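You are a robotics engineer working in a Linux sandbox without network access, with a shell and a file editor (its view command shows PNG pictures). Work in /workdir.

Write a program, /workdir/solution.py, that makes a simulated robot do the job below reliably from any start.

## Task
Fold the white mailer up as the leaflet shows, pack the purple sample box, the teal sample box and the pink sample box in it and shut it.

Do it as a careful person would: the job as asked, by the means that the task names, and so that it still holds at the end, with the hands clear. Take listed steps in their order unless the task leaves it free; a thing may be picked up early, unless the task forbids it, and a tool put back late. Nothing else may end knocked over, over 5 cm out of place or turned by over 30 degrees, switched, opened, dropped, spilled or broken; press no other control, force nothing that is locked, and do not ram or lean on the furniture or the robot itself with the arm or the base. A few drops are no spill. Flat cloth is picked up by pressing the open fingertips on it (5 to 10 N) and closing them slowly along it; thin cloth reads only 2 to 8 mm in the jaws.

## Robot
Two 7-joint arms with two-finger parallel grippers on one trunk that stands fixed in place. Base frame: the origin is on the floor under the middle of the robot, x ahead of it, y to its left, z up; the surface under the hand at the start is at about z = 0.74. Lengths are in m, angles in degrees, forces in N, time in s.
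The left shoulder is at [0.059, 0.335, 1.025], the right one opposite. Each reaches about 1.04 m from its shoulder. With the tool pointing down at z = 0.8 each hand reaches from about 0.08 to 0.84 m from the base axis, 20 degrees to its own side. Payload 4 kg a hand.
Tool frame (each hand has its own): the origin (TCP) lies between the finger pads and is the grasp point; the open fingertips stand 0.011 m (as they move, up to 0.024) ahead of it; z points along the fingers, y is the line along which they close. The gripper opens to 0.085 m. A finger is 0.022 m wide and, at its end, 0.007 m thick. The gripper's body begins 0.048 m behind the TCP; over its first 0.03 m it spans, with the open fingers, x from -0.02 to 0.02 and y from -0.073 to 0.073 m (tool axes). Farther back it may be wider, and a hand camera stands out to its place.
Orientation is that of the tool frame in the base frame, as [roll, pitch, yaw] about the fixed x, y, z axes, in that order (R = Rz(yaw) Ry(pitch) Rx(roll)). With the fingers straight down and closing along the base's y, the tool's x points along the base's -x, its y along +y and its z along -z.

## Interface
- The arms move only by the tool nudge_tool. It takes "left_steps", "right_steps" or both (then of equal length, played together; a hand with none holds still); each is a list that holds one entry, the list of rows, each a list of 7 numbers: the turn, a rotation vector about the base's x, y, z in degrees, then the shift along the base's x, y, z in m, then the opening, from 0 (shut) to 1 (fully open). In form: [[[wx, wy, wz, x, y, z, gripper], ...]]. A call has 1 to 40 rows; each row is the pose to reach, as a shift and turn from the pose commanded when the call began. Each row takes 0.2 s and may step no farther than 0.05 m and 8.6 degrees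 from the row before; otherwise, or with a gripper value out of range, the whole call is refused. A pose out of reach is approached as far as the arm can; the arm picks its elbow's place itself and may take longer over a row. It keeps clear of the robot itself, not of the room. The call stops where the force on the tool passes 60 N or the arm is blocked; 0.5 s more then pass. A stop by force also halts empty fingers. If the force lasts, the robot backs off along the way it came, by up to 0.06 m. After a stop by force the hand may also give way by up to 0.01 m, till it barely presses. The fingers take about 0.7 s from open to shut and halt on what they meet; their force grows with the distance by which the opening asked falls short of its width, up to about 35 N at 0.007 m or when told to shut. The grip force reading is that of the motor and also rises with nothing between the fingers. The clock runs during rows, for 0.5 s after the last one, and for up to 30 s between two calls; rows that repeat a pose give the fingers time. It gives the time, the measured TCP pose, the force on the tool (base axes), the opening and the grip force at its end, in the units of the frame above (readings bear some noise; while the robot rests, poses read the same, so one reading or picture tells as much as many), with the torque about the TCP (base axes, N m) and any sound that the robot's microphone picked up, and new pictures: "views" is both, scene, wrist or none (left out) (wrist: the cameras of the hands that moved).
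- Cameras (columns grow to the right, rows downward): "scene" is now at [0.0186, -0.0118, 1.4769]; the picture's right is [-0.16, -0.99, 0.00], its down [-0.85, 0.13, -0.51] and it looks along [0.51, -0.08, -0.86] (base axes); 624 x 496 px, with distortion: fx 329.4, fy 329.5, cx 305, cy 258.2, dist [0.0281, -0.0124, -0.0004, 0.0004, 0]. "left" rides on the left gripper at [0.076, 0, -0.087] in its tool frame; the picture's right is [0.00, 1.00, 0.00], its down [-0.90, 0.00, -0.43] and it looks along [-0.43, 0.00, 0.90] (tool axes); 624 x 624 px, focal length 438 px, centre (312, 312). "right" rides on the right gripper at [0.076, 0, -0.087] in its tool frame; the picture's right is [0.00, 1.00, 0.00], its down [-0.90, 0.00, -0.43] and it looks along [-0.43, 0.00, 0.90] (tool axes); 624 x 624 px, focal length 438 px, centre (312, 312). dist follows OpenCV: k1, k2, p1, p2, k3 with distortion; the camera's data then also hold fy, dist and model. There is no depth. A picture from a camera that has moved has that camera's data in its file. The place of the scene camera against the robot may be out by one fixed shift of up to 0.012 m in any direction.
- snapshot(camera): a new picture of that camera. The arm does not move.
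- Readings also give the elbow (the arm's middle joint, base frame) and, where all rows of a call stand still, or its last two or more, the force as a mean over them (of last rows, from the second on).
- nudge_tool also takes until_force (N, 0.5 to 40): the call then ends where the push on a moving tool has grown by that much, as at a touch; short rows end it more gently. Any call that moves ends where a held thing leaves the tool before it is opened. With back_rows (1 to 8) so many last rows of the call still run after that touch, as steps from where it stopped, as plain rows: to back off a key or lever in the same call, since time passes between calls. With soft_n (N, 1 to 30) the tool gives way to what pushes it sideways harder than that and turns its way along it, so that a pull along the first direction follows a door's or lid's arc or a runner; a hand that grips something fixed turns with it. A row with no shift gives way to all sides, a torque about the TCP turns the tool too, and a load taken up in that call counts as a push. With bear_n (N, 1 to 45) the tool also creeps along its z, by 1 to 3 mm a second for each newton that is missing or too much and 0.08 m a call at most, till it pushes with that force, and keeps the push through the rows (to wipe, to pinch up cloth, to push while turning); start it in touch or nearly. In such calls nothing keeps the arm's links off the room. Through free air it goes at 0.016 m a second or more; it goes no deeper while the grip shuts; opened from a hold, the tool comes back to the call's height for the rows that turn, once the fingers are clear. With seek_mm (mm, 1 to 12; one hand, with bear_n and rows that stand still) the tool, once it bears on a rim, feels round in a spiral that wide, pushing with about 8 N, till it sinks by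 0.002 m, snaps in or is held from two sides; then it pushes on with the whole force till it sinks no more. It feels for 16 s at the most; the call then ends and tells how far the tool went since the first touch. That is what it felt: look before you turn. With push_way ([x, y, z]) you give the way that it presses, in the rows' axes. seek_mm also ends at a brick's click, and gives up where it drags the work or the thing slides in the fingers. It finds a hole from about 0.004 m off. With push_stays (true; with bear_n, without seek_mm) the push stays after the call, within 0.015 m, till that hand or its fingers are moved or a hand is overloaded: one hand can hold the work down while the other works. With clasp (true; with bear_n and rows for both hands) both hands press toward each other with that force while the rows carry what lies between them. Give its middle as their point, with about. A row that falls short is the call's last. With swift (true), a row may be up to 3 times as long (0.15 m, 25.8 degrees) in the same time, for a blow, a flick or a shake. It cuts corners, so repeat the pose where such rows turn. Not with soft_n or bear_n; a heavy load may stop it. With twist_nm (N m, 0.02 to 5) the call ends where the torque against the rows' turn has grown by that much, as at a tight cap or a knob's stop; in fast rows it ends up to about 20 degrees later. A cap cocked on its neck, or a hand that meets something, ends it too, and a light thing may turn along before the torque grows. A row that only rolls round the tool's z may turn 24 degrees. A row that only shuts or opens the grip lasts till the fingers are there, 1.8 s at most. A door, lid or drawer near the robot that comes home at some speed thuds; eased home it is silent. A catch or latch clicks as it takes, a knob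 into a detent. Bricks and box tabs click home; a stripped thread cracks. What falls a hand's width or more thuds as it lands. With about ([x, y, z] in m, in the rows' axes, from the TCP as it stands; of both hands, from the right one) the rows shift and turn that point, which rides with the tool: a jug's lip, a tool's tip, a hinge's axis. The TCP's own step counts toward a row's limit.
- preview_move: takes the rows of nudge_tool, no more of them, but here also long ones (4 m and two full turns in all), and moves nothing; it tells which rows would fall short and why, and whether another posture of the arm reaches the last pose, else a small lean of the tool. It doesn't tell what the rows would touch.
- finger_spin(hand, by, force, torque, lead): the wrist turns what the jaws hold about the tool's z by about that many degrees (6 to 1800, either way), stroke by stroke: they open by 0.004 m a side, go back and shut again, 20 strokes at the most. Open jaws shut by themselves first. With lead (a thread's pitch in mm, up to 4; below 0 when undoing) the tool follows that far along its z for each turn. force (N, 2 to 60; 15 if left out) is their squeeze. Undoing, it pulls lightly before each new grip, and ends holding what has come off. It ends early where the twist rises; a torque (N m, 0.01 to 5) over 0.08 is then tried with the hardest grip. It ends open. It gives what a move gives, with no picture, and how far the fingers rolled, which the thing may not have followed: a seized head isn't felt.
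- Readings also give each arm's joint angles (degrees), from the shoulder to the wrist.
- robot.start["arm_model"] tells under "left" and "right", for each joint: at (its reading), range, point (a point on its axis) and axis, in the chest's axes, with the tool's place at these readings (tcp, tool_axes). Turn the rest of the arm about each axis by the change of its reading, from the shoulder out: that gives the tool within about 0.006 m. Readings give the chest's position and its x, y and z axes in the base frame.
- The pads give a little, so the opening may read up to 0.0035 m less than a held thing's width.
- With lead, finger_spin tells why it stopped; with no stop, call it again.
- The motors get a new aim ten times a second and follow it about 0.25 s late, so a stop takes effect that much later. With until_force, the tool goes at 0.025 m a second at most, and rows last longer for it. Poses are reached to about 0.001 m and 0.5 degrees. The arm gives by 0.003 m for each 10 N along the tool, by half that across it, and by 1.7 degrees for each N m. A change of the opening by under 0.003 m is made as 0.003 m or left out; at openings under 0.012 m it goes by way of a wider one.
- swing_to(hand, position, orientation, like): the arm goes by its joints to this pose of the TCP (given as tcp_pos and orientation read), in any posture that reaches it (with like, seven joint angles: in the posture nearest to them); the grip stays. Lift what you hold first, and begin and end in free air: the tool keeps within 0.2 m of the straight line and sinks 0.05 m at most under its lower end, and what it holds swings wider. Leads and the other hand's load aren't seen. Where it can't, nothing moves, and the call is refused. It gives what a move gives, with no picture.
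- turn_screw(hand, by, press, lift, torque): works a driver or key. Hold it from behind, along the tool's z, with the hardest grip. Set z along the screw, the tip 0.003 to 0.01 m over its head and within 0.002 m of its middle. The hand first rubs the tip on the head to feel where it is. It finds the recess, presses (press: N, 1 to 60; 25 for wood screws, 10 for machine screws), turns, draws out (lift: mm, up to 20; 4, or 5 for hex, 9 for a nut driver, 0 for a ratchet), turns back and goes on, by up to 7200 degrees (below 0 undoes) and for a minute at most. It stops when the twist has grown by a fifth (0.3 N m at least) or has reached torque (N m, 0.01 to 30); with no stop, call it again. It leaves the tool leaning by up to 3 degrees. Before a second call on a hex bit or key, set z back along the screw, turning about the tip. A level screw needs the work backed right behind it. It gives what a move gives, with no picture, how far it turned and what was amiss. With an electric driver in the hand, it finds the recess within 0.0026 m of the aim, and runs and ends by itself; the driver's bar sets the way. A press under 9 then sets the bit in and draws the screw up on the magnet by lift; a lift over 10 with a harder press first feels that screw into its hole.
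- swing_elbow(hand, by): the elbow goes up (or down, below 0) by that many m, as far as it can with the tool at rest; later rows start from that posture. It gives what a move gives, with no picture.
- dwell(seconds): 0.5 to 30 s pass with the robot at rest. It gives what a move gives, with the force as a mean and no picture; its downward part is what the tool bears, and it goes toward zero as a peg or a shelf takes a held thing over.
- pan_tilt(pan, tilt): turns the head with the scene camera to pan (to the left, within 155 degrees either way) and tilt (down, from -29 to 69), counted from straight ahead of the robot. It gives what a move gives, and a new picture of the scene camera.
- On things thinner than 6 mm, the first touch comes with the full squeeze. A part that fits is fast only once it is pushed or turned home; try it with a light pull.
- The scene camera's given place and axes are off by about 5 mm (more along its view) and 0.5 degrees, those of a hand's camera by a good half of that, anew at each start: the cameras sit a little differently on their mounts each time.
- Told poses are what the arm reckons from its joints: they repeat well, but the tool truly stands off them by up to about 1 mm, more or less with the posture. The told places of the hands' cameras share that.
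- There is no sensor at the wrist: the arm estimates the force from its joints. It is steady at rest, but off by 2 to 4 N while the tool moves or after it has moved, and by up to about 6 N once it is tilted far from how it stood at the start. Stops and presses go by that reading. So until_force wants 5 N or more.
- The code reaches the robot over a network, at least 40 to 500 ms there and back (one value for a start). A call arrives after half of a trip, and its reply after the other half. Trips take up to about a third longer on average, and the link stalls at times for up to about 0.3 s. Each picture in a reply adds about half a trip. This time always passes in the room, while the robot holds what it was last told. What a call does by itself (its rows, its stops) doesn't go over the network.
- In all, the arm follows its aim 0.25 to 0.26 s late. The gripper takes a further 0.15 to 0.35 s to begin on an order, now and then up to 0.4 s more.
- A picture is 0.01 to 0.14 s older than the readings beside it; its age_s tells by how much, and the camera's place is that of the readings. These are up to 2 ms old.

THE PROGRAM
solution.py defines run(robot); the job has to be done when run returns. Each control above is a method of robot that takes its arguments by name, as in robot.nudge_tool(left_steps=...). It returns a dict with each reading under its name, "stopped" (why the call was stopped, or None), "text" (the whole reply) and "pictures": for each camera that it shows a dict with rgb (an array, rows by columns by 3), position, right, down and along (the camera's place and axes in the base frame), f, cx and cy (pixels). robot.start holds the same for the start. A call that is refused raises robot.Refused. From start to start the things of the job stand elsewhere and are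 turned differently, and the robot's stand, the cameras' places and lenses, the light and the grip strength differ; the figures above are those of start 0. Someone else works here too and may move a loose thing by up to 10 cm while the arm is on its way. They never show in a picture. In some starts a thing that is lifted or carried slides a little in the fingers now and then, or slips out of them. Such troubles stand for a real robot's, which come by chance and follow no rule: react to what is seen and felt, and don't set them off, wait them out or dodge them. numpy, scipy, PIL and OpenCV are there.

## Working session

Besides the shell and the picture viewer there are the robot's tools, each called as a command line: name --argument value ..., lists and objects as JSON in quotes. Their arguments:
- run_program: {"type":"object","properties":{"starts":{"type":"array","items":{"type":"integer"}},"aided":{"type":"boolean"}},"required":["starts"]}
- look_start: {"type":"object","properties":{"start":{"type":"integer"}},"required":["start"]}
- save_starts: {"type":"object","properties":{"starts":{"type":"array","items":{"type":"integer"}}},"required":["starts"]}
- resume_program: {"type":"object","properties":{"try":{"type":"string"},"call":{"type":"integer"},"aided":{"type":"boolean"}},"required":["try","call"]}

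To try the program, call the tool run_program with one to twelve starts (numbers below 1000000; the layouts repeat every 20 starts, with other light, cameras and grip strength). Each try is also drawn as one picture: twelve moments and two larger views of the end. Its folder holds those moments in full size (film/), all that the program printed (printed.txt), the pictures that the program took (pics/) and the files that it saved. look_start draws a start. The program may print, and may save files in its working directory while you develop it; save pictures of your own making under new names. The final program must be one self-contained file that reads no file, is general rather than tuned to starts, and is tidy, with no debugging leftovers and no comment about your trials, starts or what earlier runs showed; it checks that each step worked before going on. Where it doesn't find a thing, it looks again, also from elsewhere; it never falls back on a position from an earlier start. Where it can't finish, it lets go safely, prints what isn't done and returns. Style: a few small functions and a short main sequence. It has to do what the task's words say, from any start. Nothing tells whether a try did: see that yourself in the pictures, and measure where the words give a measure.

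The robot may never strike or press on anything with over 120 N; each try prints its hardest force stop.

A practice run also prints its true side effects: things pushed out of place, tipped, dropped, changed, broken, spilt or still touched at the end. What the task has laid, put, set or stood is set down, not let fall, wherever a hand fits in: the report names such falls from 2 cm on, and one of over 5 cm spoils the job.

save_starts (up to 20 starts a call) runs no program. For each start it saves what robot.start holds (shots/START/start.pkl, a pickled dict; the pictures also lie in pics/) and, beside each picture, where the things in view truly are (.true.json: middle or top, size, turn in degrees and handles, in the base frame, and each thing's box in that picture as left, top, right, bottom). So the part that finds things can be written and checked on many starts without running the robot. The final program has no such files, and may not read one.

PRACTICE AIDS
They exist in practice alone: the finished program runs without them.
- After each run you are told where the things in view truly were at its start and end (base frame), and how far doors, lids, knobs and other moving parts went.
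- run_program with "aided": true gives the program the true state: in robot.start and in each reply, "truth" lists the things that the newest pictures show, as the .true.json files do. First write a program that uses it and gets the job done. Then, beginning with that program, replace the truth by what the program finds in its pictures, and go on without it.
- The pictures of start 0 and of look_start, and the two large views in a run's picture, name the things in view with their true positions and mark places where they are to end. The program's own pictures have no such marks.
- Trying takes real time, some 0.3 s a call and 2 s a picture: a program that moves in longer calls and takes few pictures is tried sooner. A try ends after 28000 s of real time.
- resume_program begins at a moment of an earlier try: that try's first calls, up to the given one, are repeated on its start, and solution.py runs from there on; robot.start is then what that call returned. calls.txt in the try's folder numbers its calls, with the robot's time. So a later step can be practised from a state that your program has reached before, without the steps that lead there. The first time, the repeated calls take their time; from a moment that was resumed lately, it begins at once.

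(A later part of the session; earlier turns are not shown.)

run_program --starts '[19]' --aided true

```text
start 19: the program ran to its end; ended at 312 s after 154 calls; force stops 0; side effects: mailer left front ear is still touched; picture: runs/033_start19/film.png
truly, at the start (base frame, m): white mailer middle [0.503, 0.064, 0.741], turned -90.0 degrees; purple sample box middle [0.577, 0.346, 0.748], turned -86.0 degrees; white mailer inside top [0.507, 0.064, 0.743], turned -90.0 degrees; teal sample box middle [0.703, 0.358, 0.748], turned 169.0 degrees; pink sample box middle [0.738, -0.131, 0.748], turned 98.0 degrees; white mailer right front ear middle [0.415, -0.045, 0.741], turned to -0.0 degrees (shut 90.0, open 0.0); white mailer right outer wall middle [0.502, -0.056, 0.741], turned to -0.0 degrees (shut 90.0, open 0.0); white mailer right wall top middle [0.501, -0.091, 0.741], turned to 0.0 degrees (shut 90.0, open 0.0); white mailer right inner wall middle [0.501, -0.125, 0.741], turned to 0.0 degrees (shut 90.0, open 0.0); white mailer front wall middle [0.415, 0.065, 0.741], turned to 0.0 degrees (shut 90.0, open 0.0); white mailer right back ear middle [0.588, -0.046, 0.741], turned to 0.0 degrees (shut 90.0, open 0.0); roller bush middle [0.65, 0.57, 0.745], turned -90.0 degrees; white mailer back wall middle [0.591, 0.064, 0.741], turned to -0.0 degrees (shut 90.0, open 0.0); pinch roller middle [0.73, 0.53, 0.751], turned -90.0 degrees; roller bush middle [0.65, 0.63, 0.745], turned -90.0 degrees; white mailer left inner wall middle [0.504, 0.253, 0.741], turned to 0.0 degrees (shut 90.0, open 0.0)
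truly, at the end (base frame, m): white mailer middle [0.498, 0.065, 0.741], turned -89.0 degrees; purple sample box middle [0.577, 0.346, 0.748], turned -86.0 degrees; white mailer inside top [0.502, 0.065, 0.743], turned -89.0 degrees; teal sample box middle [0.703, 0.358, 0.748], turned 169.0 degrees; white mailer right inner wall middle [0.499, -0.016, 0.775], turned to 102.4 degrees (shut 90.0, open 0.0); white mailer right outer wall middle [0.5, -0.023, 0.773], turned to 89.7 degrees (shut 90.0, open 0.0); white mailer right front ear middle [0.469, -0.02, 0.771], turned to 89.5 degrees (shut 90.0, open 0.0); white mailer right wall top middle [0.5, -0.02, 0.805], turned to 76.8 degrees (shut 90.0, open 0.0); white mailer left front ear middle [0.466, 0.154, 0.771], turned to 79.7 degrees (shut 90.0, open 0.0); white mailer left outer wall middle [0.497, 0.185, 0.742], turned to 0.5 degrees (shut 90.0, open 0.0); white mailer front wall middle [0.443, 0.064, 0.773], turned to 91.2 degrees (shut 90.0, open 0.0); white mailer left wall top middle [0.496, 0.22, 0.742], turned to -0.2 degrees (shut 90.0, open 0.0); white mailer left back ear middle [0.583, 0.176, 0.742], turned to 0.5 degrees (shut 90.0, open 0.0); white mailer right back ear middle [0.587, -0.044, 0.742], turned to 0.2 degrees (shut 90.0, open 0.0); white mailer left inner wall middle [0.496, 0.254, 0.742], turned to -0.0 degrees (shut 90.0, open 0.0); white mailer back wall middle [0.587, 0.066, 0.742], turned to -0.0 degrees (shut 90.0, open 0.0)
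truly, parts that move: white mailer right front ear turns from 90 (shut) to 0 (open) degrees: -0 at the start, -3.1 to 148.2 on the way, 89.5 at the end; white mailer right outer wall turns from 90 (shut) to 0 (open) degrees: -0 at the start, -0.1 to 97.6 on the way, 89.7 at the end; white mailer right wall top turns from 90 (shut) to 0 (open) degrees: 0 at the start, -0.3 to 98.5 on the way, 76.8 at the end; white mailer right inner wall turns from 90 (shut) to 0 (open) degrees: 0 at the start, 0 to 102.9 on the way, 102.4 at the end; white mailer front wall turns from 90 (shut) to 0 (open) degrees: 0 at the start, 0 to 136.2 on the way, 91.2 at the end; white mailer right back ear turns from 90 (shut) to 0 (open) degrees: 0 at the start, 0 to 0.2 on the way, 0.2 at the end; white mailer back wall turns from 90 (shut) to 0 (open) degrees: -0 at the start, -0 to -0 on the way, -0 at the end; white mailer left inner wall turns from 90 (shut) to 0 (open) degrees: 0 at the start, 0 to 0.1 on the way, -0 at the end
easured one
  T pinned [508.6  64.  -91.1] z741 t0 front=75 LFE=87 RFE=86
[242s] pushed R tip[230.2 -11.4  -0.1] err[ 8.2  0.6 -0.1] F[12.3 -1.9  2. ] g0.0 L tip[-45.1  -9.8   3.4] err[-0.2  0.2 17.5] F[-5.8 -8.1 33.5] g0.0
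[246s] 63 R tip[192.3 -11.4  58.3] err[2.7 0.6 2.4] F[ 3.5 -1.6  5.6] g0.0
  T  [509.4  64.  -91.1] z741 t0 front=75 LFE=87 RFE=86 RI=60 RT=9
  T cracked [509.4  64.  -91.1] z741 t0 front=75 LFE=87 RFE=86 RI=27
  T outer [509.6  63.8 -91.1] z741 t0 front=75 LFE=87 RFE=106 RI=51 RO=94 RT=10
  T rest [509.8  63.8 -91.1] z741 t0 front=75 LFE=87 RFE=86 RI=28 RO=51
## raised: call 113
[270s] ridge R tip[ 81.9 -10.7  73.7] err[-1.3  1.3  5.1] F[-1.  -0.1 10.3] g0.0
  T  [510.2  63.4 -91.1] z741 t0 front=73 LFE=87 RFE=118 RI=52 RO=97 RT=13
## ridge: call 116
  T above [510.1  63.5 -91.1] z741 t0 front=70 LFE=87 RFE=116 RI=53 RO=98 RT=13
[274s] down L tip[-89.6   0.2  61.8] err[0.4 0.2 4.8] F[-1.6 -2.2  8.5] g86.7
  T  [510.1  63.5 -91.1] z741 t0 front=75 LFE=88 RFE=120 RI=53 RO=97 RT=13
[277s] closed L tip[-89.6   0.6  51.5] err[0.4 0.6 2. ] F[-1.2 -0.5  4.9] g51.5
  T  [510.4  63.5 -91.1] z741 t0 front=81 LFE=87 RFE=135 RI=55 RO=96 RT=17
## walls: call 124
[285s] flat R tip[ 76.2 -10.5  65. ] err[-0.3  1.5 14.8] F[ 2.2 -6.  29.8] g0.0
  T  [510.4  63.7 -91.1] z741 t0 front=81 LFE=87 RFE=143 RI=5 RO=97 RT=80
  T creased [503.4  64.8 -90. ] z742 t0 front=88 LFE=87 RFE=86 RI=22 RO=55 RT=46
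## creased: call 131
[295s] roll 96 R tip[100.   -8.8  71.1] err[ 0.1  1.1 -0.4] F[0.9 0.6 2.2] g69.6
  T  [500.9  64.7 -89.3] z741 t0 front=91 LFE=86 RFE=88 RI=31 RO=71 RT=61
[298s] roll 120 R tip[70.3 -9.7 45.9] err[0.2 0.8 0.3] F[ 0.3 -1.9  1.2] g51.5
  T  [499.4  64.7 -89.3] z741 t0 front=91 LFE=85 RFE=89 RI=40 RO=88 RT=76
[301s] roll 152 R tip[ 74.8 -12.2  29.9] err[-0.2 -0.4  0.4] F[-0.6 -1.5  0.9] g30.1
  T  [498.6  65.  -88.9] z741 t0 front=91 LFE=85 RFE=90 RI=52 RO=90 RT=98
[304s] roll 180 R tip[ 81.8 -11.4  27.3] err[-3.3  0.6  5.1] F[-4.  -3.3 11.3] g18.9
  T  [498.8  64.  -88.9] z741 t0 front=91 LFE=82 RFE=90 RI=83 RO=89 RT=84
[307s] shut R tip[ 82.8 -11.6  27.9] err[-2.4  0.4  5.7] F[-3.1 -3.2 12.7] g17.3
  T  [498.8  64.  -88.9] z741 t0 front=91 LFE=82 RFE=90 RI=90 RO=89 RT=79
## shut1: call 148
[310s] eased R tip[ 85.5 -12.3  21.3] err[ 0.4 -0.3 -0.8] F[-0.6 -1.2  0.4] g14.1
  T  [498.4  65.  -89.3] z741 t0 front=91 LFE=80 RFE=90 RI=103 RO=90 RT=76
  T open [498.4  65.  -89.3] z741 t0 front=91 LFE=80 RFE=90 RI=102 RO=90 RT=77
## side1: call 154
```

```bash
cd /workdir && head -60 runs/033_start19/printed.txt
```

```text
  T start [502.6  64.3 -90.3] z741 t0 
  T pinned [502.6  64.4 -90.3] z741 t0 
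[33s] pushed R tip[  30.2 -128.6   -0.1] err[ 0.2 -7.6 -0.1] F[  0.6 -10.9   2.6] g0.0 L tip[-11.4  65.7   9.4] err[ 0.5  1.7 18.3] F[-4.8 -4.4 31.1] g85.6
[38s] 63 R tip[ 30.2 -91.2  57.8] err[ 0.2 -3.   1.3] F[ 0.6 -6.5  4.4] g0.0
  T  [505.4  63.6 -90. ] z741 t0 front=64
  T cracked [505.4  63.6 -90. ] z741 t0 front=30
[51s] over R tip[ 41.2 -29.7  38.4] err[-0.8 -4.8  5.3] F[  3.  -11.8  10.7] g0.0
  T  [505.8  63.4 -90. ] z741 t0 front=136 LFE=-3 RFE=-3
  T front [505.8  63.4 -90. ] z741 t0 front=80
## front: call 20
  T pinned [505.2  63.8 -90. ] z741 t0 front=79
[84s] pushed L tip[ 80.1 244.2   2.2] err[6.1 1.2 1.2] F[7.2 0.7 1.5] g0.0 R tip[ -8.7 -12.5   2.4] err[ 1.7  1.9 19.4] F[-4.5 -4.5 32.7] g86.1
[92s] 90 L tip[ 74.2  60.5 184.3] err[ 0.2 -0.8  0.4] F[ 1.9 -1.2  0.2] g0.0
  T  [506.2  63.8 -90.7] z741 t0 front=79
  T released [506.2  64.  -90.7] z741 t0 front=79
## lifted: call 34
  T pinned [505.8  63.6 -90.7] z742 t0 front=79
[122s] over L tip[ 50.4 -93.7 116.5] err[ 0.4 -0.6  0.3] F[ 0.5  0.1 -1.1] g0.0
  T  [505.9  63.6 -90.7] z742 t0 front=79
  T back [505.8  63.6 -90.7] z742 t0 front=79
## back: call 45
[140s] right back ear L tip[53.  28.6 10. ] err[ 0.3 -0.2  0.1] F[ 2.3 -0.8  0.6] g0.0
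  T  [506.2  63.6 -90.7] z742 t0 front=79
  T released [506.   64.  -90.7] z742 t0 
[157s] right front ear L tip[ 58.6 -25.9   8.8] err[-0.2  0.  -0.3] F[ 0.9 -0.4  0.2] g0.0
  T  [507.8  64.  -91.1] z742 t0 front=77 LFE=150
  T released [507.9  64.  -91.1] z742 t0 front=74 LFE=87
## ears1: call 63
   ! 65 nudge_tool stopped in row 3 (right hand): the held thing left the tool; the commanded pose is now the measured one
  T pinned [507.8  64.  -91.1] z742 t0 front=74 LFE=87
[194s] right back ear R tip[53.8 28.7 10.1] err[ 1.1 -0.1  0.2] F[-0.7 -1.6  0.5] g0.0
  T  [507.8  64.  -91.1] z742 t0 front=74 LFE=87
  T released [508.   64.  -91.1] z742 t0 LFE=87
[212s] right front ear R tip[ 59.1 -25.9   9.1] err[ 0.4 -0.  -0. ] F[-1.9 -0.9 -1.3] g0.0
  T  [508.8  64.  -91.1] z742 t0 front=78 LFE=87 RFE=148
  T released [508.6  64.  -91.1] z742 t0 front=75 LFE=87 RFE=86
[223s] over R tip[ 50.3  52.6 189.8] err[ 0.3 -0.1 -0.8] F[-1.6  0.1  0.8] g0.0
  T  [508.6  64.  -91.1] z742 t0 front=75 LFE=87 RFE=86
  T back [508.6  63.9 -91.1] z742 t0 front=75 LFE=87
## ears2: call 95
   ! 97 nudge_tool stopped in row 3 (left hand): the held thing left the tool; the commanded pose is now the measured one
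  T pinned [508.6  64.  -91.1] z741 t0 front=75 LFE=87 RFE=86
[242s] pushed R tip[230.2 -11.4  -0.1] err[ 8.2  0.6 -0.1] F[12.3 -1.9  2. ] g0.0 L tip[-45.1  -9.8   3.4] err[-0.2  0.2 17.5] F[-5.8 -8.1 33.5] g0.0
[246s] 63 R tip[192.3 -11.4  58.3] err[2.7 0.6 2.4] F[ 3.5 -1.6  5.6] g0.0
  T  [509.4  64.  -91.1] z741 t0 front=75 LFE=87 RFE=86 RI=60 RT=9
  T cracked [509.4  64.  -91.1] z741 t0 front=75 LFE=87 RFE=86 RI=27
  T outer [509.6  63.8 -91.1] z741 t0 front=75 LFE=87 RFE=106 RI=51 RO=94 RT=10
  T rest [509.8  63.8 -91.1] z741 t0 front=75 LFE=87 RFE=86 RI=28 RO=51
## raised: call 113
[270s] ridge R tip[ 81.9 -10.7  73.7] err[-1.3  1.3  5.1] F[-1.  -0.1 10.3] g0.0
  T  [510.2  63.4 -91.1] z741 t0 front=73 LFE=87 RFE=118 RI=52 RO=97 RT=13
## ridge: call 116
  T above [510.1  63.5 -91.1] z741 t0 front=70 LFE=87 RFE=116 RI=53 RO=98 RT=13
[274s] down L tip[-89.6   0.2  61.8] err[0.4 0.2 4.8] F[-1.6 -2.2  8.5] g86.7
  T  [510.1  63.5 -91.1] z741 t0 front=75 LFE=88 RFE=120 RI=53 RO=97 RT=13
[277s] closed L tip[-89.6   0.6  51.5] err[0.4 0.6 2. ] F[-1.2 -0.5  4.9] g51.5
  T  [510.4  63.5 -91.1] z741 t0 front=81 LFE=87 RFE=135 RI=55 RO=96 RT=17
## walls: call 124
[285s] flat R tip[ 76.2 -10.5  65. ] err[-0.3  1.5 14.8] F[ 2.2 -6.  29.8] g0.0
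  T  [510.4  63.7 -91.1] z741 t0 front=81 LFE=87 RFE=143 RI=5 RO=97 RT=80
```

```bash
cd /workdir && cat dev/a_model.py dev/b_rig.py
```

```text
"""Fold a roll-end mailer, pack three sample boxes in it and shut it.

Lengths are in mm and angles in degrees. Moves are planned in the mailer's frame: the origin lies on the
table under the middle of its floor, x points to the right, y to the lid and z up.
"""
import cv2
import numpy as np
from scipy.spatial.transform import Rotation

X, Y, Z = np.eye(3)
TABLE = 740.0
CARD = 3.0
HANDS = {1: 'right', -1: 'left'}


class Failed(Exception):
    """A step could not be done."""


def vec(*values):
    return np.array(values, float)


def rot(axis, degrees):
    return Rotation.from_rotvec(np.asarray(axis, float) * degrees, degrees=True).as_matrix()


def rotvec(matrix):
    return Rotation.from_matrix(matrix).as_rotvec(degrees=True)


def rect(x0, x1, y0, y1):
    return [(x0, y0), (x1, y0), (x1, y1), (x0, y1)]


# ---------------------------------------------------------------- the card

def cut_panels():
    """Each panel of the blank: its parent, a point of its crease, the way it extends and its outline."""
    ear = [(85, 59), (138, 59), (138, 101), (118, 116), (85, 118)]
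    panels = {
        'floor': (None, None, None, rect(-88.2, 88.2, -56.5, 56.5)),
        'front': ('floor', (0, -56.5), (0, -1), rect(-85, 85, -119, -56.5)),
        'back': ('floor', (0, 56.5), (0, 1), rect(-85, 85, 56.5, 119.6)),
        'lid': ('back', (0, 119.6), (0, 1), rect(-77, 77, 119.6, 229.2)),
        'tuck': ('lid', (0, 229.2), (0, 1),
                 [(-74, 229.2), (74, 229.2), (74, 270), (58, 287), (-58, 287), (-74, 270)]),
    }
    for sign, side in HANDS.items():
        for name, parent, crease, outline in (
                ('front ear', 'front', 85, [(x, -y) for x, y in ear]),
                ('back ear', 'back', 85, ear),
                ('outer', 'floor', 88.2, rect(88.2, 151.3, -58, 58)),
                ('top', side + ' outer', 151.3, rect(151.3, 158.2, -55, 55)),
                ('inner', side + ' top', 158.2, [(158.2, -54), (220, -50), (220, 50), (158.2, 54)]),
                ('wing', 'lid', 77, [(77, 121), (133, 166), (133, 202), (77, 222)])):
            panels[f'{side} {name}'] = (parent, (sign * crease, 0), (sign, 0), [(sign * x, y) for x, y in outline])
    return panels


PANELS = cut_panels()


def placed(panel, bends):
    """Turn and shift that take a panel from the flat blank to its place with the creases at these bends."""
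    parent, crease, way, _ = PANELS[panel]
    if parent is None:
        return np.eye(3), np.zeros(3)
    turn, shift = placed(parent, bends)
    own = rot(np.cross([*way, 0], Z), bends.get(panel, 0))
    pivot = vec(*crease, CARD / 2)
    return turn @ own, shift + turn @ (pivot - own @ pivot)


def spot_on(panel, bends, x, y, z=0):
    turn, shift = placed(panel, bends)
    return turn @ vec(x, y, z) + shift


def within(outline, points):
    """How far points lie inside a convex outline (below 0: outside)."""
    corners = np.array(outline, float)
    normals = (np.roll(corners, -1, 0) - corners) @ [[0, 1], [-1, 0]]
    normals /= np.linalg.norm(normals, axis=1)[:, None]
    normals *= np.sign(np.sum((corners.mean(0) - corners) * normals, 1))[:, None]
    return (points[..., :2] @ normals.T - np.sum(corners * normals, 1)).min(-1)


# ---------------------------------------------------------------- the hand

def tool(camera, lean=0, toward=0):
    """Fingers down, with the hand's camera at one azimuth and its body leaning toward another."""
    return rot(rot(Z, toward) @ Y, lean) @ rot(Z, camera) @ rot(X, 180)


def blend(at, keys):
    """A hand turn between keys of (value, camera azimuth, lean along x, lean along y)."""
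    values, *columns = np.array(keys, float).T
    camera, x, y = (np.interp(at, values, column) for column in columns)
    return tool(camera, np.hypot(x, y), np.degrees(np.arctan2(y, x)))


def tip_ahead(gap):
    """How far the fingertips stand ahead of the TCP at this opening."""
    return np.sqrt(57.1 ** 2 - (gap / 2 - 4.9) ** 2) - 32.6


def finger_points(gap=0):
    """Points on the fingers, in tool axes from the middle between the fingertips."""
    return np.array([(x, side * y, -up) for up in range(0, 48, 2) for x in (-11, 0, 11) for side in (1, -1)
                     for y in (gap / 2, gap / 2 + (7 if up < 7 else 8.7 + 0.475 * up))])


def against(panel, bends, spot, hand, gap=0):
    """Where the fingertips are when they touch the outside of a panel, over a spot of the flat blank."""
    turn, shift = placed(panel, bends)
    points = finger_points(gap) @ hand.T @ turn + [*spot, 0]
    return turn @ vec(*spot, -points[within(PANELS[panel][3], points) > 0, 2].max()) + shift


def resting(hand, gap=0):
    """Height of the middle between the fingertips when their lowest corner is at height 0."""
    return -(finger_points(gap) @ hand.T)[:, 2].min()


# ---------------------------------------------------------------- the arms

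WORK, HOLD = 1, -1
WRIST, WRIST_SPAN = 333, (256, 722)


class Arm:
    """Kinematics of one arm, from the model that the robot gives."""

    def __init__(self, model, chest):
        self.zero = np.array(model['at'])
        self.limits = np.array(model['range'])
        self.points = (np.array(model['point']) + chest) * 1000
        self.axes = np.array(model['axis'])
        self.tcp = (np.array(model['tcp']) + chest) * 1000
        self.hand = np.array(model['tool_axes']).T

    def forward(self, joints):
        turn, shift, points, axes = np.eye(3), np.zeros(3), [], []
        for point, axis, own in zip(self.points, self.axes, rot(self.axes, (joints - self.zero)[:, None])):
            points.append(turn @ point + shift)
            axes.append(turn @ axis)
            turn, shift = turn @ own, shift + turn @ (point - own @ point)
        return turn @ self.tcp + shift, turn @ self.hand, np.array(points), np.array(axes)

    def eased(self, tip, hand):
        """The hand, tilted about its fingertips no more than it takes to bring the wrist within reach."""
        for _ in range(40):
            out = tip - WRIST * hand[:, 2] - self.points[1]
            span = np.linalg.norm(out)
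            excess = span - np.clip(span, *WRIST_SPAN)
            if abs(excess) < 0.5:
                break
            hand = rot(np.cross(hand[:, 2], out / span), np.clip(np.degrees(excess / WRIST), -2, 2)) @ hand
        return hand

    def inverse(self, place, hand, swivel):
        """Joint angles with the elbow up and swung outward by swivel."""
        joints, free = vec(0, 30, -swivel, 85, 15, 70, 0), [0, 1, 3, 4, 5, 6]
        for _ in range(60):
            tcp, turn, points, axes = self.forward(joints)
            error = np.r_[(place - tcp) / 300, np.radians(rotvec(hand @ turn.T))]
            slope = np.vstack([np.cross(axes, tcp - points).T / 300, axes.T])[:, free]
            step = np.degrees(np.linalg.solve(slope.T @ slope + 1e-3 * np.eye(6), slope.T @ error))
            joints[free] += step / max(1, abs(step).max() / 15)
            if abs(step).max() < 0.05:
                break
        return (joints + 180) % 360 - 180


class Rig:
    """Moves the fingertips in the mailer's frame.

    With side = -1 that frame is mirrored and the hands swap, so that each step is written for the right side
    alone: the hand on that side is WORK and the other one is HOLD.
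    """

    def __init__(self, robot):
        self.robot, self.reply, self.side = robot, robot.start, 1
        self.pose = np.zeros(3)
        self.arms = {name: Arm(robot.start['arm_model'][name], robot.start['chest position']) for name in HANDS.values()}
        self.aim = {name: self.reading(name) for name in HANDS.values()}
        self.gap = {name: min(85, self.reply[name + '_finger_gap'] * 1000) for name in HANDS.values()}

    def name(self, role):
        return HANDS[role * self.side]

    def reading(self, name):
        return (np.array(self.reply[name + '_tcp_pos']) * 1000,
                Rotation.from_euler('xyz', self.reply[name + '_orientation'], degrees=True).as_matrix())

    def frame(self):
        return rot(Z, self.pose[2]) * [self.side, 1, 1], vec(*self.pose[:2], TABLE)

    def to_base(self, role, tip, hand, gap):
        turn, origin = self.frame()
        tip = origin + turn @ tip
        hand = self.arms[self.name(role)].eased(tip, turn @ hand * [1, self.side, 1])
        return tip - hand[:, 2] * tip_ahead(gap), hand

    def from_base(self, place, hand, gap):
        turn, origin = self.frame()
        return turn.T @ (place + hand[:, 2] * tip_ahead(gap) - origin), turn.T @ hand * [1, self.side, 1]

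    def at(self, role):
        """The fingertips' place, the hand's turn and the opening that were last asked for."""
        name = self.name(role)
        return (*self.from_base(*self.aim[name], self.gap[name]), self.gap[name])

    def tip(self, role):
        name = self.name(role)
        return self.from_base(*self.reading(name), self.gap[name])[0]

    def force(self, role):
        return self.frame()[0].T @ self.reply[self.name(role) + '_wrist_force']

    def rows(self, role, points, step):
        """Cut a path into rows. A point is a place, or a tuple of place, hand turn and perhaps opening."""
        rows, last = [], self.at(role)
        for point in points:
            point = point if isinstance(point, tuple) else (point,)
            point = (np.array(point[0], float), *point[1:], *last[len(point):])
            shift, turn, opening = point[0] - last[0], rotvec(point[1] @ last[1].T), point[2] - last[2]
            count = int(max(np.linalg.norm(shift) / step, np.linalg.norm(turn) / 8, abs(opening) / 25) * 0.999) + 1
            for share in np.arange(1, count + 1) / count:
                gap = last[2] + share * opening
                rows.append((*self.to_base(role, last[0] + share * shift, rot(turn, share) @ last[1], gap), gap))
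            last = point
        return rows

    def go(self, role, points, step=40, **options):
        """Move a hand along a path, by at most step a row. Gives why it stopped early, or None."""
        name, rows = self.name(role), self.rows(role, points, step)
        while rows:
            place, hand = self.aim[name]
            batch = rows[:next((i for i, row in enumerate(rows) if np.linalg.norm(rotvec(row[1] @ hand.T)) > 165), 40)][:40]
            steps = [np.r_[rotvec(row[1] @ hand.T), (row[0] - place) / 1000, row[2] / 85].tolist() for row in batch]
            self.reply = self.robot.nudge_tool(**{name + '_steps': [steps]}, **options)
            why = self.reply['stopped'] or ('out of reach' if 'out of reach' in self.reply['text'] else None)
            if why:
                self.aim[name] = self.reading(name)
                if 'left the tool' not in why:
                    return why
                nearest = np.argmin([np.linalg.norm(row[0] - self.aim[name][0]) for row in batch])
                rest = [(*self.from_base(*row), row[2]) for row in rows[nearest:]]
                rows = self.rows(role, rest, step)
            else:
                *self.aim[name], self.gap[name] = batch[-1]
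                rows = rows[len(batch):]
        return None

    def swing(self, role, tip, hand, swivel=25):
        """Take a hand to a pose in free air by its joints."""
        name = self.name(role)
        place, hand = self.to_base(role, vec(*tip), hand, self.gap[name])
        self.reply = self.robot.swing_to(
            hand=name, position=(place / 1000).tolist(), like=self.arms[name].inverse(place, hand, swivel).tolist(),
            orientation=Rotation.from_matrix(hand).as_euler('xyz', degrees=True).tolist())
        self.aim[name] = self.reading(name)

    def wait(self, seconds):
        self.reply = self.robot.dwell(seconds=seconds)
```

```bash
cd /workdir && cat dev/c_steps.py dev/x_dev.py dev/e.py; cat dev/mk dev/res dev/py
```

```text
# ---------------------------------------------------------------- folding

def park(g, role, hand=tool(90)):
    """Take a hand up and out to its side, and turn it for its next step without winding up the wrist."""
    tip, turn, _ = g.at(role)
    home = vec(role * 230, -10, 180)
    rise = [[*tip[:2], max(tip[2] + 20, 100)]] if tip[2] < 150 else []
    unwind = [(home, tool(90))] if turn[:, 0] @ hand[:, 0] < 0 else []
    g.go(role, rise + [home] + unwind + [(home, hand, 0)])


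def pin(g, x, y, hand, gap, depth=11):
    """Press the card down on the table with the holding hand."""
    down = vec(x, y, CARD + resting(hand, gap))
    g.go(HOLD, [(down + 110 * Z, hand, gap), down + 7 * Z])
    g.go(HOLD, [down - depth * Z], step=6)
    truth(g,'pinned')


def pry(g, panel, edge, hand):
    """Take a flat panel up to 60 degrees with the side of the shut fingers.

    A hard push on its edge lifts it by friction and cracks the crease. It springs back half of the way, and the
    fingers then get under it.
    """
    out = vec(*PANELS[panel][2], 0)
    def beside(bend, off):
        return spot_on(panel, {panel: bend}, *edge) + out * (11 + off)
    g.go(WORK, [(beside(0, 7) + 80 * Z, hand, 0), beside(0, 7) + 8 * Z])
    g.go(WORK, [beside(0, 7), beside(0, -9)], step=5); show(g,'pushed',(1,-1))
    g.go(WORK, [beside(bend, -9) for bend in range(3, 64, 3)]); show(g,'63'); truth(g,fit=False)
    g.go(WORK, [beside(63, 42), beside(0, 10) + 3 * Z]); truth(g,'cracked')
    g.go(WORK, [beside(bend, 0) - 17 * Z for bend in range(20, 61, 4)], step=8)


def raise_front(g):
    hand, holder = tool(90), tool(0, 40, 180)
    park(g, HOLD, holder)
    park(g, WORK, hand)
    pin(g, -12, 64, holder, 85, depth=19)
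    pry(g, 'front', (30, -119), hand)
    arc = [against('front', {'front': bend}, (np.interp(bend, [65, 90], [30, 42]), np.interp(bend, [110, 150], [-104, -100])), hand)
           for bend in range(65, 146, 8)]
    g.go(WORK, arc)
    g.wait(5); show(g,'over'); truth(g,fit=False)
    g.go(WORK, arc[:0:-1] + [[42, -100, 90]]); truth(g,'front')


def lift_back(g):
    hand, holder = tool(0, 8, 270), tool(285)
    park(g, HOLD, holder)
    park(g, WORK, hand)
    pin(g, -10, -15, holder, 85, depth=20)
    def beside(bend, off):
        return spot_on('tuck', {'back': bend}, 85 + off, 243) - Z * np.interp(bend, [0, 70], [0, 5]) + resting(hand) * Z
    g.go(WORK, [(beside(0, 7) + 80 * Z, hand, 0), beside(0, 7) + 8 * Z])
    g.go(WORK, [beside(0, 7), beside(0, -11)], step=5); show(g,'pushed',(1,-1))
    g.go(WORK, [beside(bend, -11) for bend in [*range(2, 20, 2), *range(20, 91, 3)]]); show(g,'90'); truth(g,fit=False)
    g.go(WORK, [beside(bend, -11) for bend in range(85, 54, -5)] + [beside(55, 50)]); truth(g,'released')


def hold_side(g):
    holder = tool(180, 3, 180)
    park(g, HOLD, holder)
    pin(g, -196, 8, holder, 70)


def push_back(g, start, end, seconds):
    """Reach behind the tuck flap and swing the back wall forward with it."""
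    def behind(bend):
        hand = blend(bend, [(45, 10, 45, 3), (100, 20, 12, 14)])
        return against('tuck', {'back': bend}, (50, 245), hand), hand
    first = behind(start)
    g.go(WORK, [(first[0] + vec(130, 0, 40), first[1], 0), first[0] + 80 * X] + [behind(bend) for bend in range(start, end + 1, 6)])
    g.wait(seconds); show(g,'over'); truth(g,fit=False)
    g.go(WORK, [behind(bend) for bend in range(end - 8, 62, -8)] + [behind(62)])
    g.go(WORK, [g.at(WORK)[0] + 130 * X]); truth(g,'back')


EARS = {'right back ear': ((127, 69), [(0, 0, 38, 13), (60, 0, 40, 8), (90, 10, 34, -8), (125, 20, 14, -19)]),
        'right front ear': ((123, -69), [(0, 0, 36, -5), (60, 0, 26, 0), (110, 15, 14, 5), (145, 20, 10, 10)])}


def behind_ear(ear, bend):
    spot, keys = EARS[ear]
    hand = blend(bend, keys)
    tip = against(ear, {'front': 86, 'back': 86, ear: bend}, spot, hand)
    return vec(*tip[:2], CARD + 3 + resting(hand)), hand


def fold_ears(g):
    for ear in EARS:
        first = behind_ear(ear, -15)
        g.go(WORK, [(first[0] + vec(70, 0, 90), first[1], 0), first[0] + vec(35, 0, 15), first])
        g.go(WORK, [behind_ear(ear, bend) for bend in range(-8, 153, 8)]); g.wait(4); show(g,ear); truth(g,cams=('scene',g.name(WORK)),fit=False)
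        g.go(WORK, [behind_ear(ear, bend) for bend in (140, 130, 120)])
        g.go(WORK, [g.at(WORK)[0] + vec(0, 0, 70), [200, 0, 130]]); truth(g,'released',cams=('scene',g.name(WORK)))


def on_inner_wall(outer, top, inner, x):
    return spot_on('right inner', {'right outer': outer, 'right top': top, 'right inner': inner}, x, -12)


def raise_side(g):
    hand, holder = tool(0), tool(180, 10, 180)
    park(g, WORK, hand)
    park(g, HOLD, holder)
    pin(g, -45, -10, holder, 0, depth=19)
    pry(g, 'right inner', (220, -12), hand)
    arc = [against('right inner', {'right outer': bend, 'right top': 10, 'right inner': 52}, (203, -12), hand)
           for bend in range(2, 95, 4)]
    g.go(WORK, arc)
    g.wait(3); truth(g,'outer',fit=False)
    g.go(WORK, arc[:7:-2] + [[190, -12, 110]]); truth(g,'rest')


def square_ends(g):
    """Hold both end walls upright: the open fingers press on the far ears and draw them together."""
    hand = tool(180)
    g.go(HOLD, [[*g.at(HOLD)[0][:2], 110], ([-90, 0, 100], hand, 85), [-90, 0, 75]]); truth(g,'above',cams=('scene',g.name(HOLD)),fit=False)
    g.go(HOLD, [[-90, 0, 57]], step=5); show(g,'down',(HOLD,)); truth(g,fit=False)
    g.go(HOLD, [([-90, 0, 57 - 1.5 * i], hand, 85 - 7 * i) for i in range(1, 6)]); show(g,'closed',(HOLD,)); truth(g,cams=('scene',g.name(HOLD)),fit=False)


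def on_ridge(top):
    return on_inner_wall(90, top, min(45, 90 - top), 170) + vec(10 - top / 30, 0, -3 - top / 7)


def reach_ridge(g):
    """Push the side wall upright close to its ridge, and bear lightly on that."""
    def behind(outer):
        hand = blend(outer, [(45, 0, 20, 0), (90, 0, 0, 0)])
        return on_inner_wall(outer, 6, 34, 170) + 11 * hand[:, 0], hand
    first = behind(38)
    g.go(WORK, [(first[0] + vec(35, 0, 30), first[1], 0)] + [behind(outer) for outer in range(38, 87, 6)] + [behind(90)])
    g.go(WORK, [on_ridge(top) for top in (10, 20, 28)], step=3); show(g,'ridge'); truth(g,fit=False)


def flatten_ridge(g):
    g.go(WORK, [on_ridge(top) for top in range(40, 91, 10)], step=3)
    g.wait(4); show(g,'flat'); truth(g,cams=('scene',g.name(WORK)),fit=False)
    g.go(WORK, [[82, -12, 70], [110, -12, 95], [140, -12, 125]], step=15); truth(g,'creased',cams=('scene',g.name(WORK)))


def rolling(roll):
    """One finger rides on the inner wall, while the other one closes in on the outer wall."""
    hand = blend(roll, [(118, 90, 20, -20), (160, 90, 0, -20)])
    across = hand[:, 1] * np.sign(hand[0, 1])
    outer = np.interp(roll, [75, 85, 95, 105, 118], [42, 52, 70, 82, 90])
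    top = np.interp(roll, [75, 150, 180], [45, 85, 70])
    inner = on_inner_wall(outer, top, roll - top, np.interp(roll, [120, 180], [199, 203]))
    inner += Z * resting(hand) * np.interp(roll, [130, 180], [1, 0]) + X * np.interp(roll, [85, 105], [5, 0])
    gap = min(80, (90 + np.interp(roll, [95, 105, 118, 135], [45, 22, 5, 0]) - inner[0]) / across[0])
    return inner + across * gap / 2, hand, gap


def roll_side(g):
    first = rolling(72)
    g.go(WORK, [(first[0] + vec(10, 0, 40), *first[1:])])
    for rolls in (range(72, 97, 3), range(99, 121, 3), range(124, 153, 4), range(156, 181, 3)):
        g.go(WORK, [rolling(roll) for roll in rolls]); show(g,f'roll {rolls[-1]}'); truth(g,cams=('scene',g.name(WORK)),fit=False)
    g.go(WORK, [(*g.at(WORK)[:2], 0)]); g.wait(1); show(g,'shut'); truth(g,cams=('scene',g.name(WORK)),fit=False); mark(g,f'shut{g.side}')
    g.go(WORK, [(*g.at(WORK)[:2], 14)]); show(g,'eased'); truth(g,cams=('scene',g.name(WORK)),fit=False)
    g.go(WORK, [(*g.at(WORK)[:2], 35)]); truth(g,'open',cams=('scene',g.name(WORK)),fit=False)

# ---- development aids
np.set_printoptions(precision=1,suppress=True,linewidth=200)
TN={'front wall':'front','back wall':'back','tuck flap':'tuck'}
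def tname(n):
    n=n[13:]; return TN.get(n,n.replace(' wall top',' top').replace(' wall','').replace('lid wing','wing'))
def abbr(n): return ''.join(w[0] for w in n.split()).upper() if ' ' in n else n
BENDS={}; THINGS={}
def truth(g,tag='',cams=('scene',),fit=True):
    T={}
    for c in cams:
        for t in g.robot.snapshot(camera=c).get('truth') or []: T[t['name']]=t
    THINGS.update(T)
    B={tname(n):t['now'] for n,t in T.items() if n.startswith('white mailer ') and 'now' in t}
    BENDS.update(B)
    m=T.get('white mailer'); o=''
    if m:
        new=vec(m['centre'][0]*1000,m['centre'][1]*1000,m['yaw'])
        P=[(np.array(T['white mailer '+n]['pivot'][:2])*1000,q) for n,q in (('left outer wall',(-88.3,0)),('right outer wall',(88.3,0)),('front wall',(0,-56.5)),('back wall',(0,56.4))) if 'white mailer '+n in T]+[(new[:2].copy(),(0,0))]
        ax=[np.degrees(np.arctan2(*(np.array(T['white mailer '+n]['axis'][:2])[::-1])))+d for n,d in (('left outer wall',-90),('right outer wall',90),('front wall',180),('back wall',0)) if 'white mailer '+n in T]
        if ax: new[2]+=np.clip(np.mean([(a-new[2]+180)%360-180 for a in ax]),-.5,.5)*0.6
        new[:2]=np.mean([p-rot(Z,new[2])[:2,:2]@q for p,q in P],0)
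        o=f"{new} z{m['centre'][2]*1000:.0f} t{m['tilt']}"
        if fit: g.pose=new
    print('  T',tag,o,' '.join(f"{abbr(n)}={v:.0f}" for n,v in sorted(B.items()) if abs(v)>1.5))
def show(g,tag='',roles=(WORK,)):
    print(f"[{g.reply['clock']:.0f}s] {tag}",*[f"{g.name(r)[0].upper()} tip{g.tip(r)} err{g.tip(r)-g.at(r)[0]} F{g.force(r)} g{g.reply[g.name(r)+'_finger_gap']*1000:.1f}" for r in roles])
def joints(g): print('   q',*[np.round(g.reply[h+'_joint angles']).astype(int) for h in ('left','right')],*[np.round(g.reply[h+'_elbow'],2).tolist() for h in ('left','right')])
class Loud:
    def __init__(s,r): s.r=r; s.start=r.start; s.Refused=r.Refused; s.n=0
    def __getattr__(s,k):
        def f(**a):
            r=getattr(s.r,k)(**a); s.n+=1
            extra=[l for l in r['text'].split('\n') if l.strip() and not l.startswith(('clock','left_','right_','chest','head','left joints','right joints'))]
            if extra and k not in('snapshot','preview_move'): print(f'   ! {s.n} {k}',' | '.join(extra)[:260])
            return r
        return f
def rig(robot,cls=None):
    resumed='arm_model' not in robot.start or robot.start['clock']>0
    if 'arm_model' not in robot.start: robot.start['arm_model']=ARM_MODEL
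    g=(cls or Rig)(Loud(robot))
    for h in g.gap:
        if g.gap[h]<5: g.gap[h]=0
    if resumed and STATE:
        import pickle,base64
        d=pickle.loads(base64.b64decode(STATE)); g.robot.n=d.pop('n'); g.__dict__.update(d)
    if 'truth' in robot.start: truth(g,'start')
    return g
def mark(g,tag):
    import pickle,base64
    d={k:v for k,v in g.__dict__.items() if k not in('robot','reply','arms')}; d['n']=g.robot.n
    open('states.txt','a').write(f"{tag} {g.robot.n} {base64.b64encode(pickle.dumps(d)).decode()}\n")
    print(f'## {tag}: call {g.robot.n}')
ARM_MODEL={'left': {'at': [-6.16, 29.62, -39.26, 81.16, 18.81, 75.91, 145.96], 'range': [[-175.0, 175.0], [-126.0, 126.0], [-175.0, 175.0], [2.0, 145.0], [-175.0, 175.0], [-117.0, 117.0], [-175.0, 175.0]], 'point': [[0.06, 0.33, -0.1284], [0.0594, 0.3353, 0.0], [0.1621, 0.3528, 0.1829], [0.2625, 0.3587, 0.3678], [0.4271, 0.2404, 0.3188], [0.5122, 0.1828, 0.2929], [0.5119, 0.1828, 0.1255]], 'axis': [[0.0, 0.0, -1.0], [-0.1073, 0.9942, 0.0], [0.4914, 0.053, 0.8693], [0.464, 0.8288, -0.3128], [0.8038, -0.5423, -0.2445], [0.5593, 0.829, -0.0001], [-0.001, 0.0006, -1.0]], 'slides': [False, False, False, False, False, False, False], 'tcp': [0.5118, 0.1828, -0.0166], 'tool_axes': [[-1.0, -0.0006, 0.001], [-0.0006, 1.0, 0.0006], [-0.001, 0.0006, -1.0]]}, 'right': {'at': [-14.08, 31.9, -50.1, 84.35, 24.77, 75.3, 141.96], 'range': [[-175.0, 175.0], [-126.0, 126.0], [-175.0, 175.0], [2.0, 145.0], [-175.0, 175.0], [-117.0, 117.0], [-175.0, 175.0]], 'point': [[0.06, -0.33, -0.1284], [0.0587, -0.3352, 0.0], [0.165, -0.3684, 0.1786], [0.2698, -0.3905, 0.3598], [0.4256, -0.2613, 0.3095], [0.5061, -0.198, 0.2826], [0.506, -0.1978, 0.1151]], 'axis': [[0.0, 0.0, 1.0], [0.2432, 0.97, 0.0], [-0.5126, 0.1285, -0.8489], [-0.4757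, 0.7806, 0.4054], [-0.7618, -0.596, 0.2538], [-0.6162, 0.7876, 0.0003], [0.0001, -0.0002, 1.0]], 'slides': [False, False, False, False, False, False, False], 'tcp': [0.506, -0.1978, -0.0269], 'tool_axes': [[-1.0, 0.0, 0.0001], [0.0, 1.0, 0.0002], [-0.0001, 0.0002, -1.0]]}}
def run(robot):
    g=rig(robot)
    for role in (WORK,HOLD): g.swing(role,[role*230,-10,190],tool(90))
    raise_front(g); mark(g,'front')
    park(g,WORK); park(g,HOLD)
    g.side=-1
    lift_back(g); mark(g,'lifted')
    hold_side(g); push_back(g,30,144,5); mark(g,'back')
    fold_ears(g); mark(g,'ears1')
    park(g,WORK); park(g,HOLD); g.side=1
    hold_side(g); park(g,WORK,tool(0)); fold_ears(g); push_back(g,42,96,1); mark(g,'ears2')
    raise_side(g); mark(g,'raised')
    reach_ridge(g); mark(g,'ridge'); square_ends(g); mark(g,'walls'); flatten_ridge(g); mark(g,'creased')
    roll_side(g); mark(g,'side1')
#!/bin/sh
cd /workdir; cat dev/a_model.py dev/b_rig.py dev/c_steps.py dev/x_dev.py dev/state.py "$@" > solution.py; python3 -c "import solution"
#!/bin/sh
# dev/res RUNNUMBER TAG : embed the state saved at that mark
cd /workdir; grep "^$2 " runs/$1_*/states.txt | tail -1 | awk '{print "STATE=\"" $3 "\""}' > dev/state.py; grep "^$2 " runs/$1_*/states.txt | tail -1 | cut -d' ' -f1,2
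#!/bin/sh
cd /workdir; (echo "import sys; sys.path.insert(0,'/workdir/dev')"; cat) > /tmp/_c.py; python3 /tmp/_c.py
```

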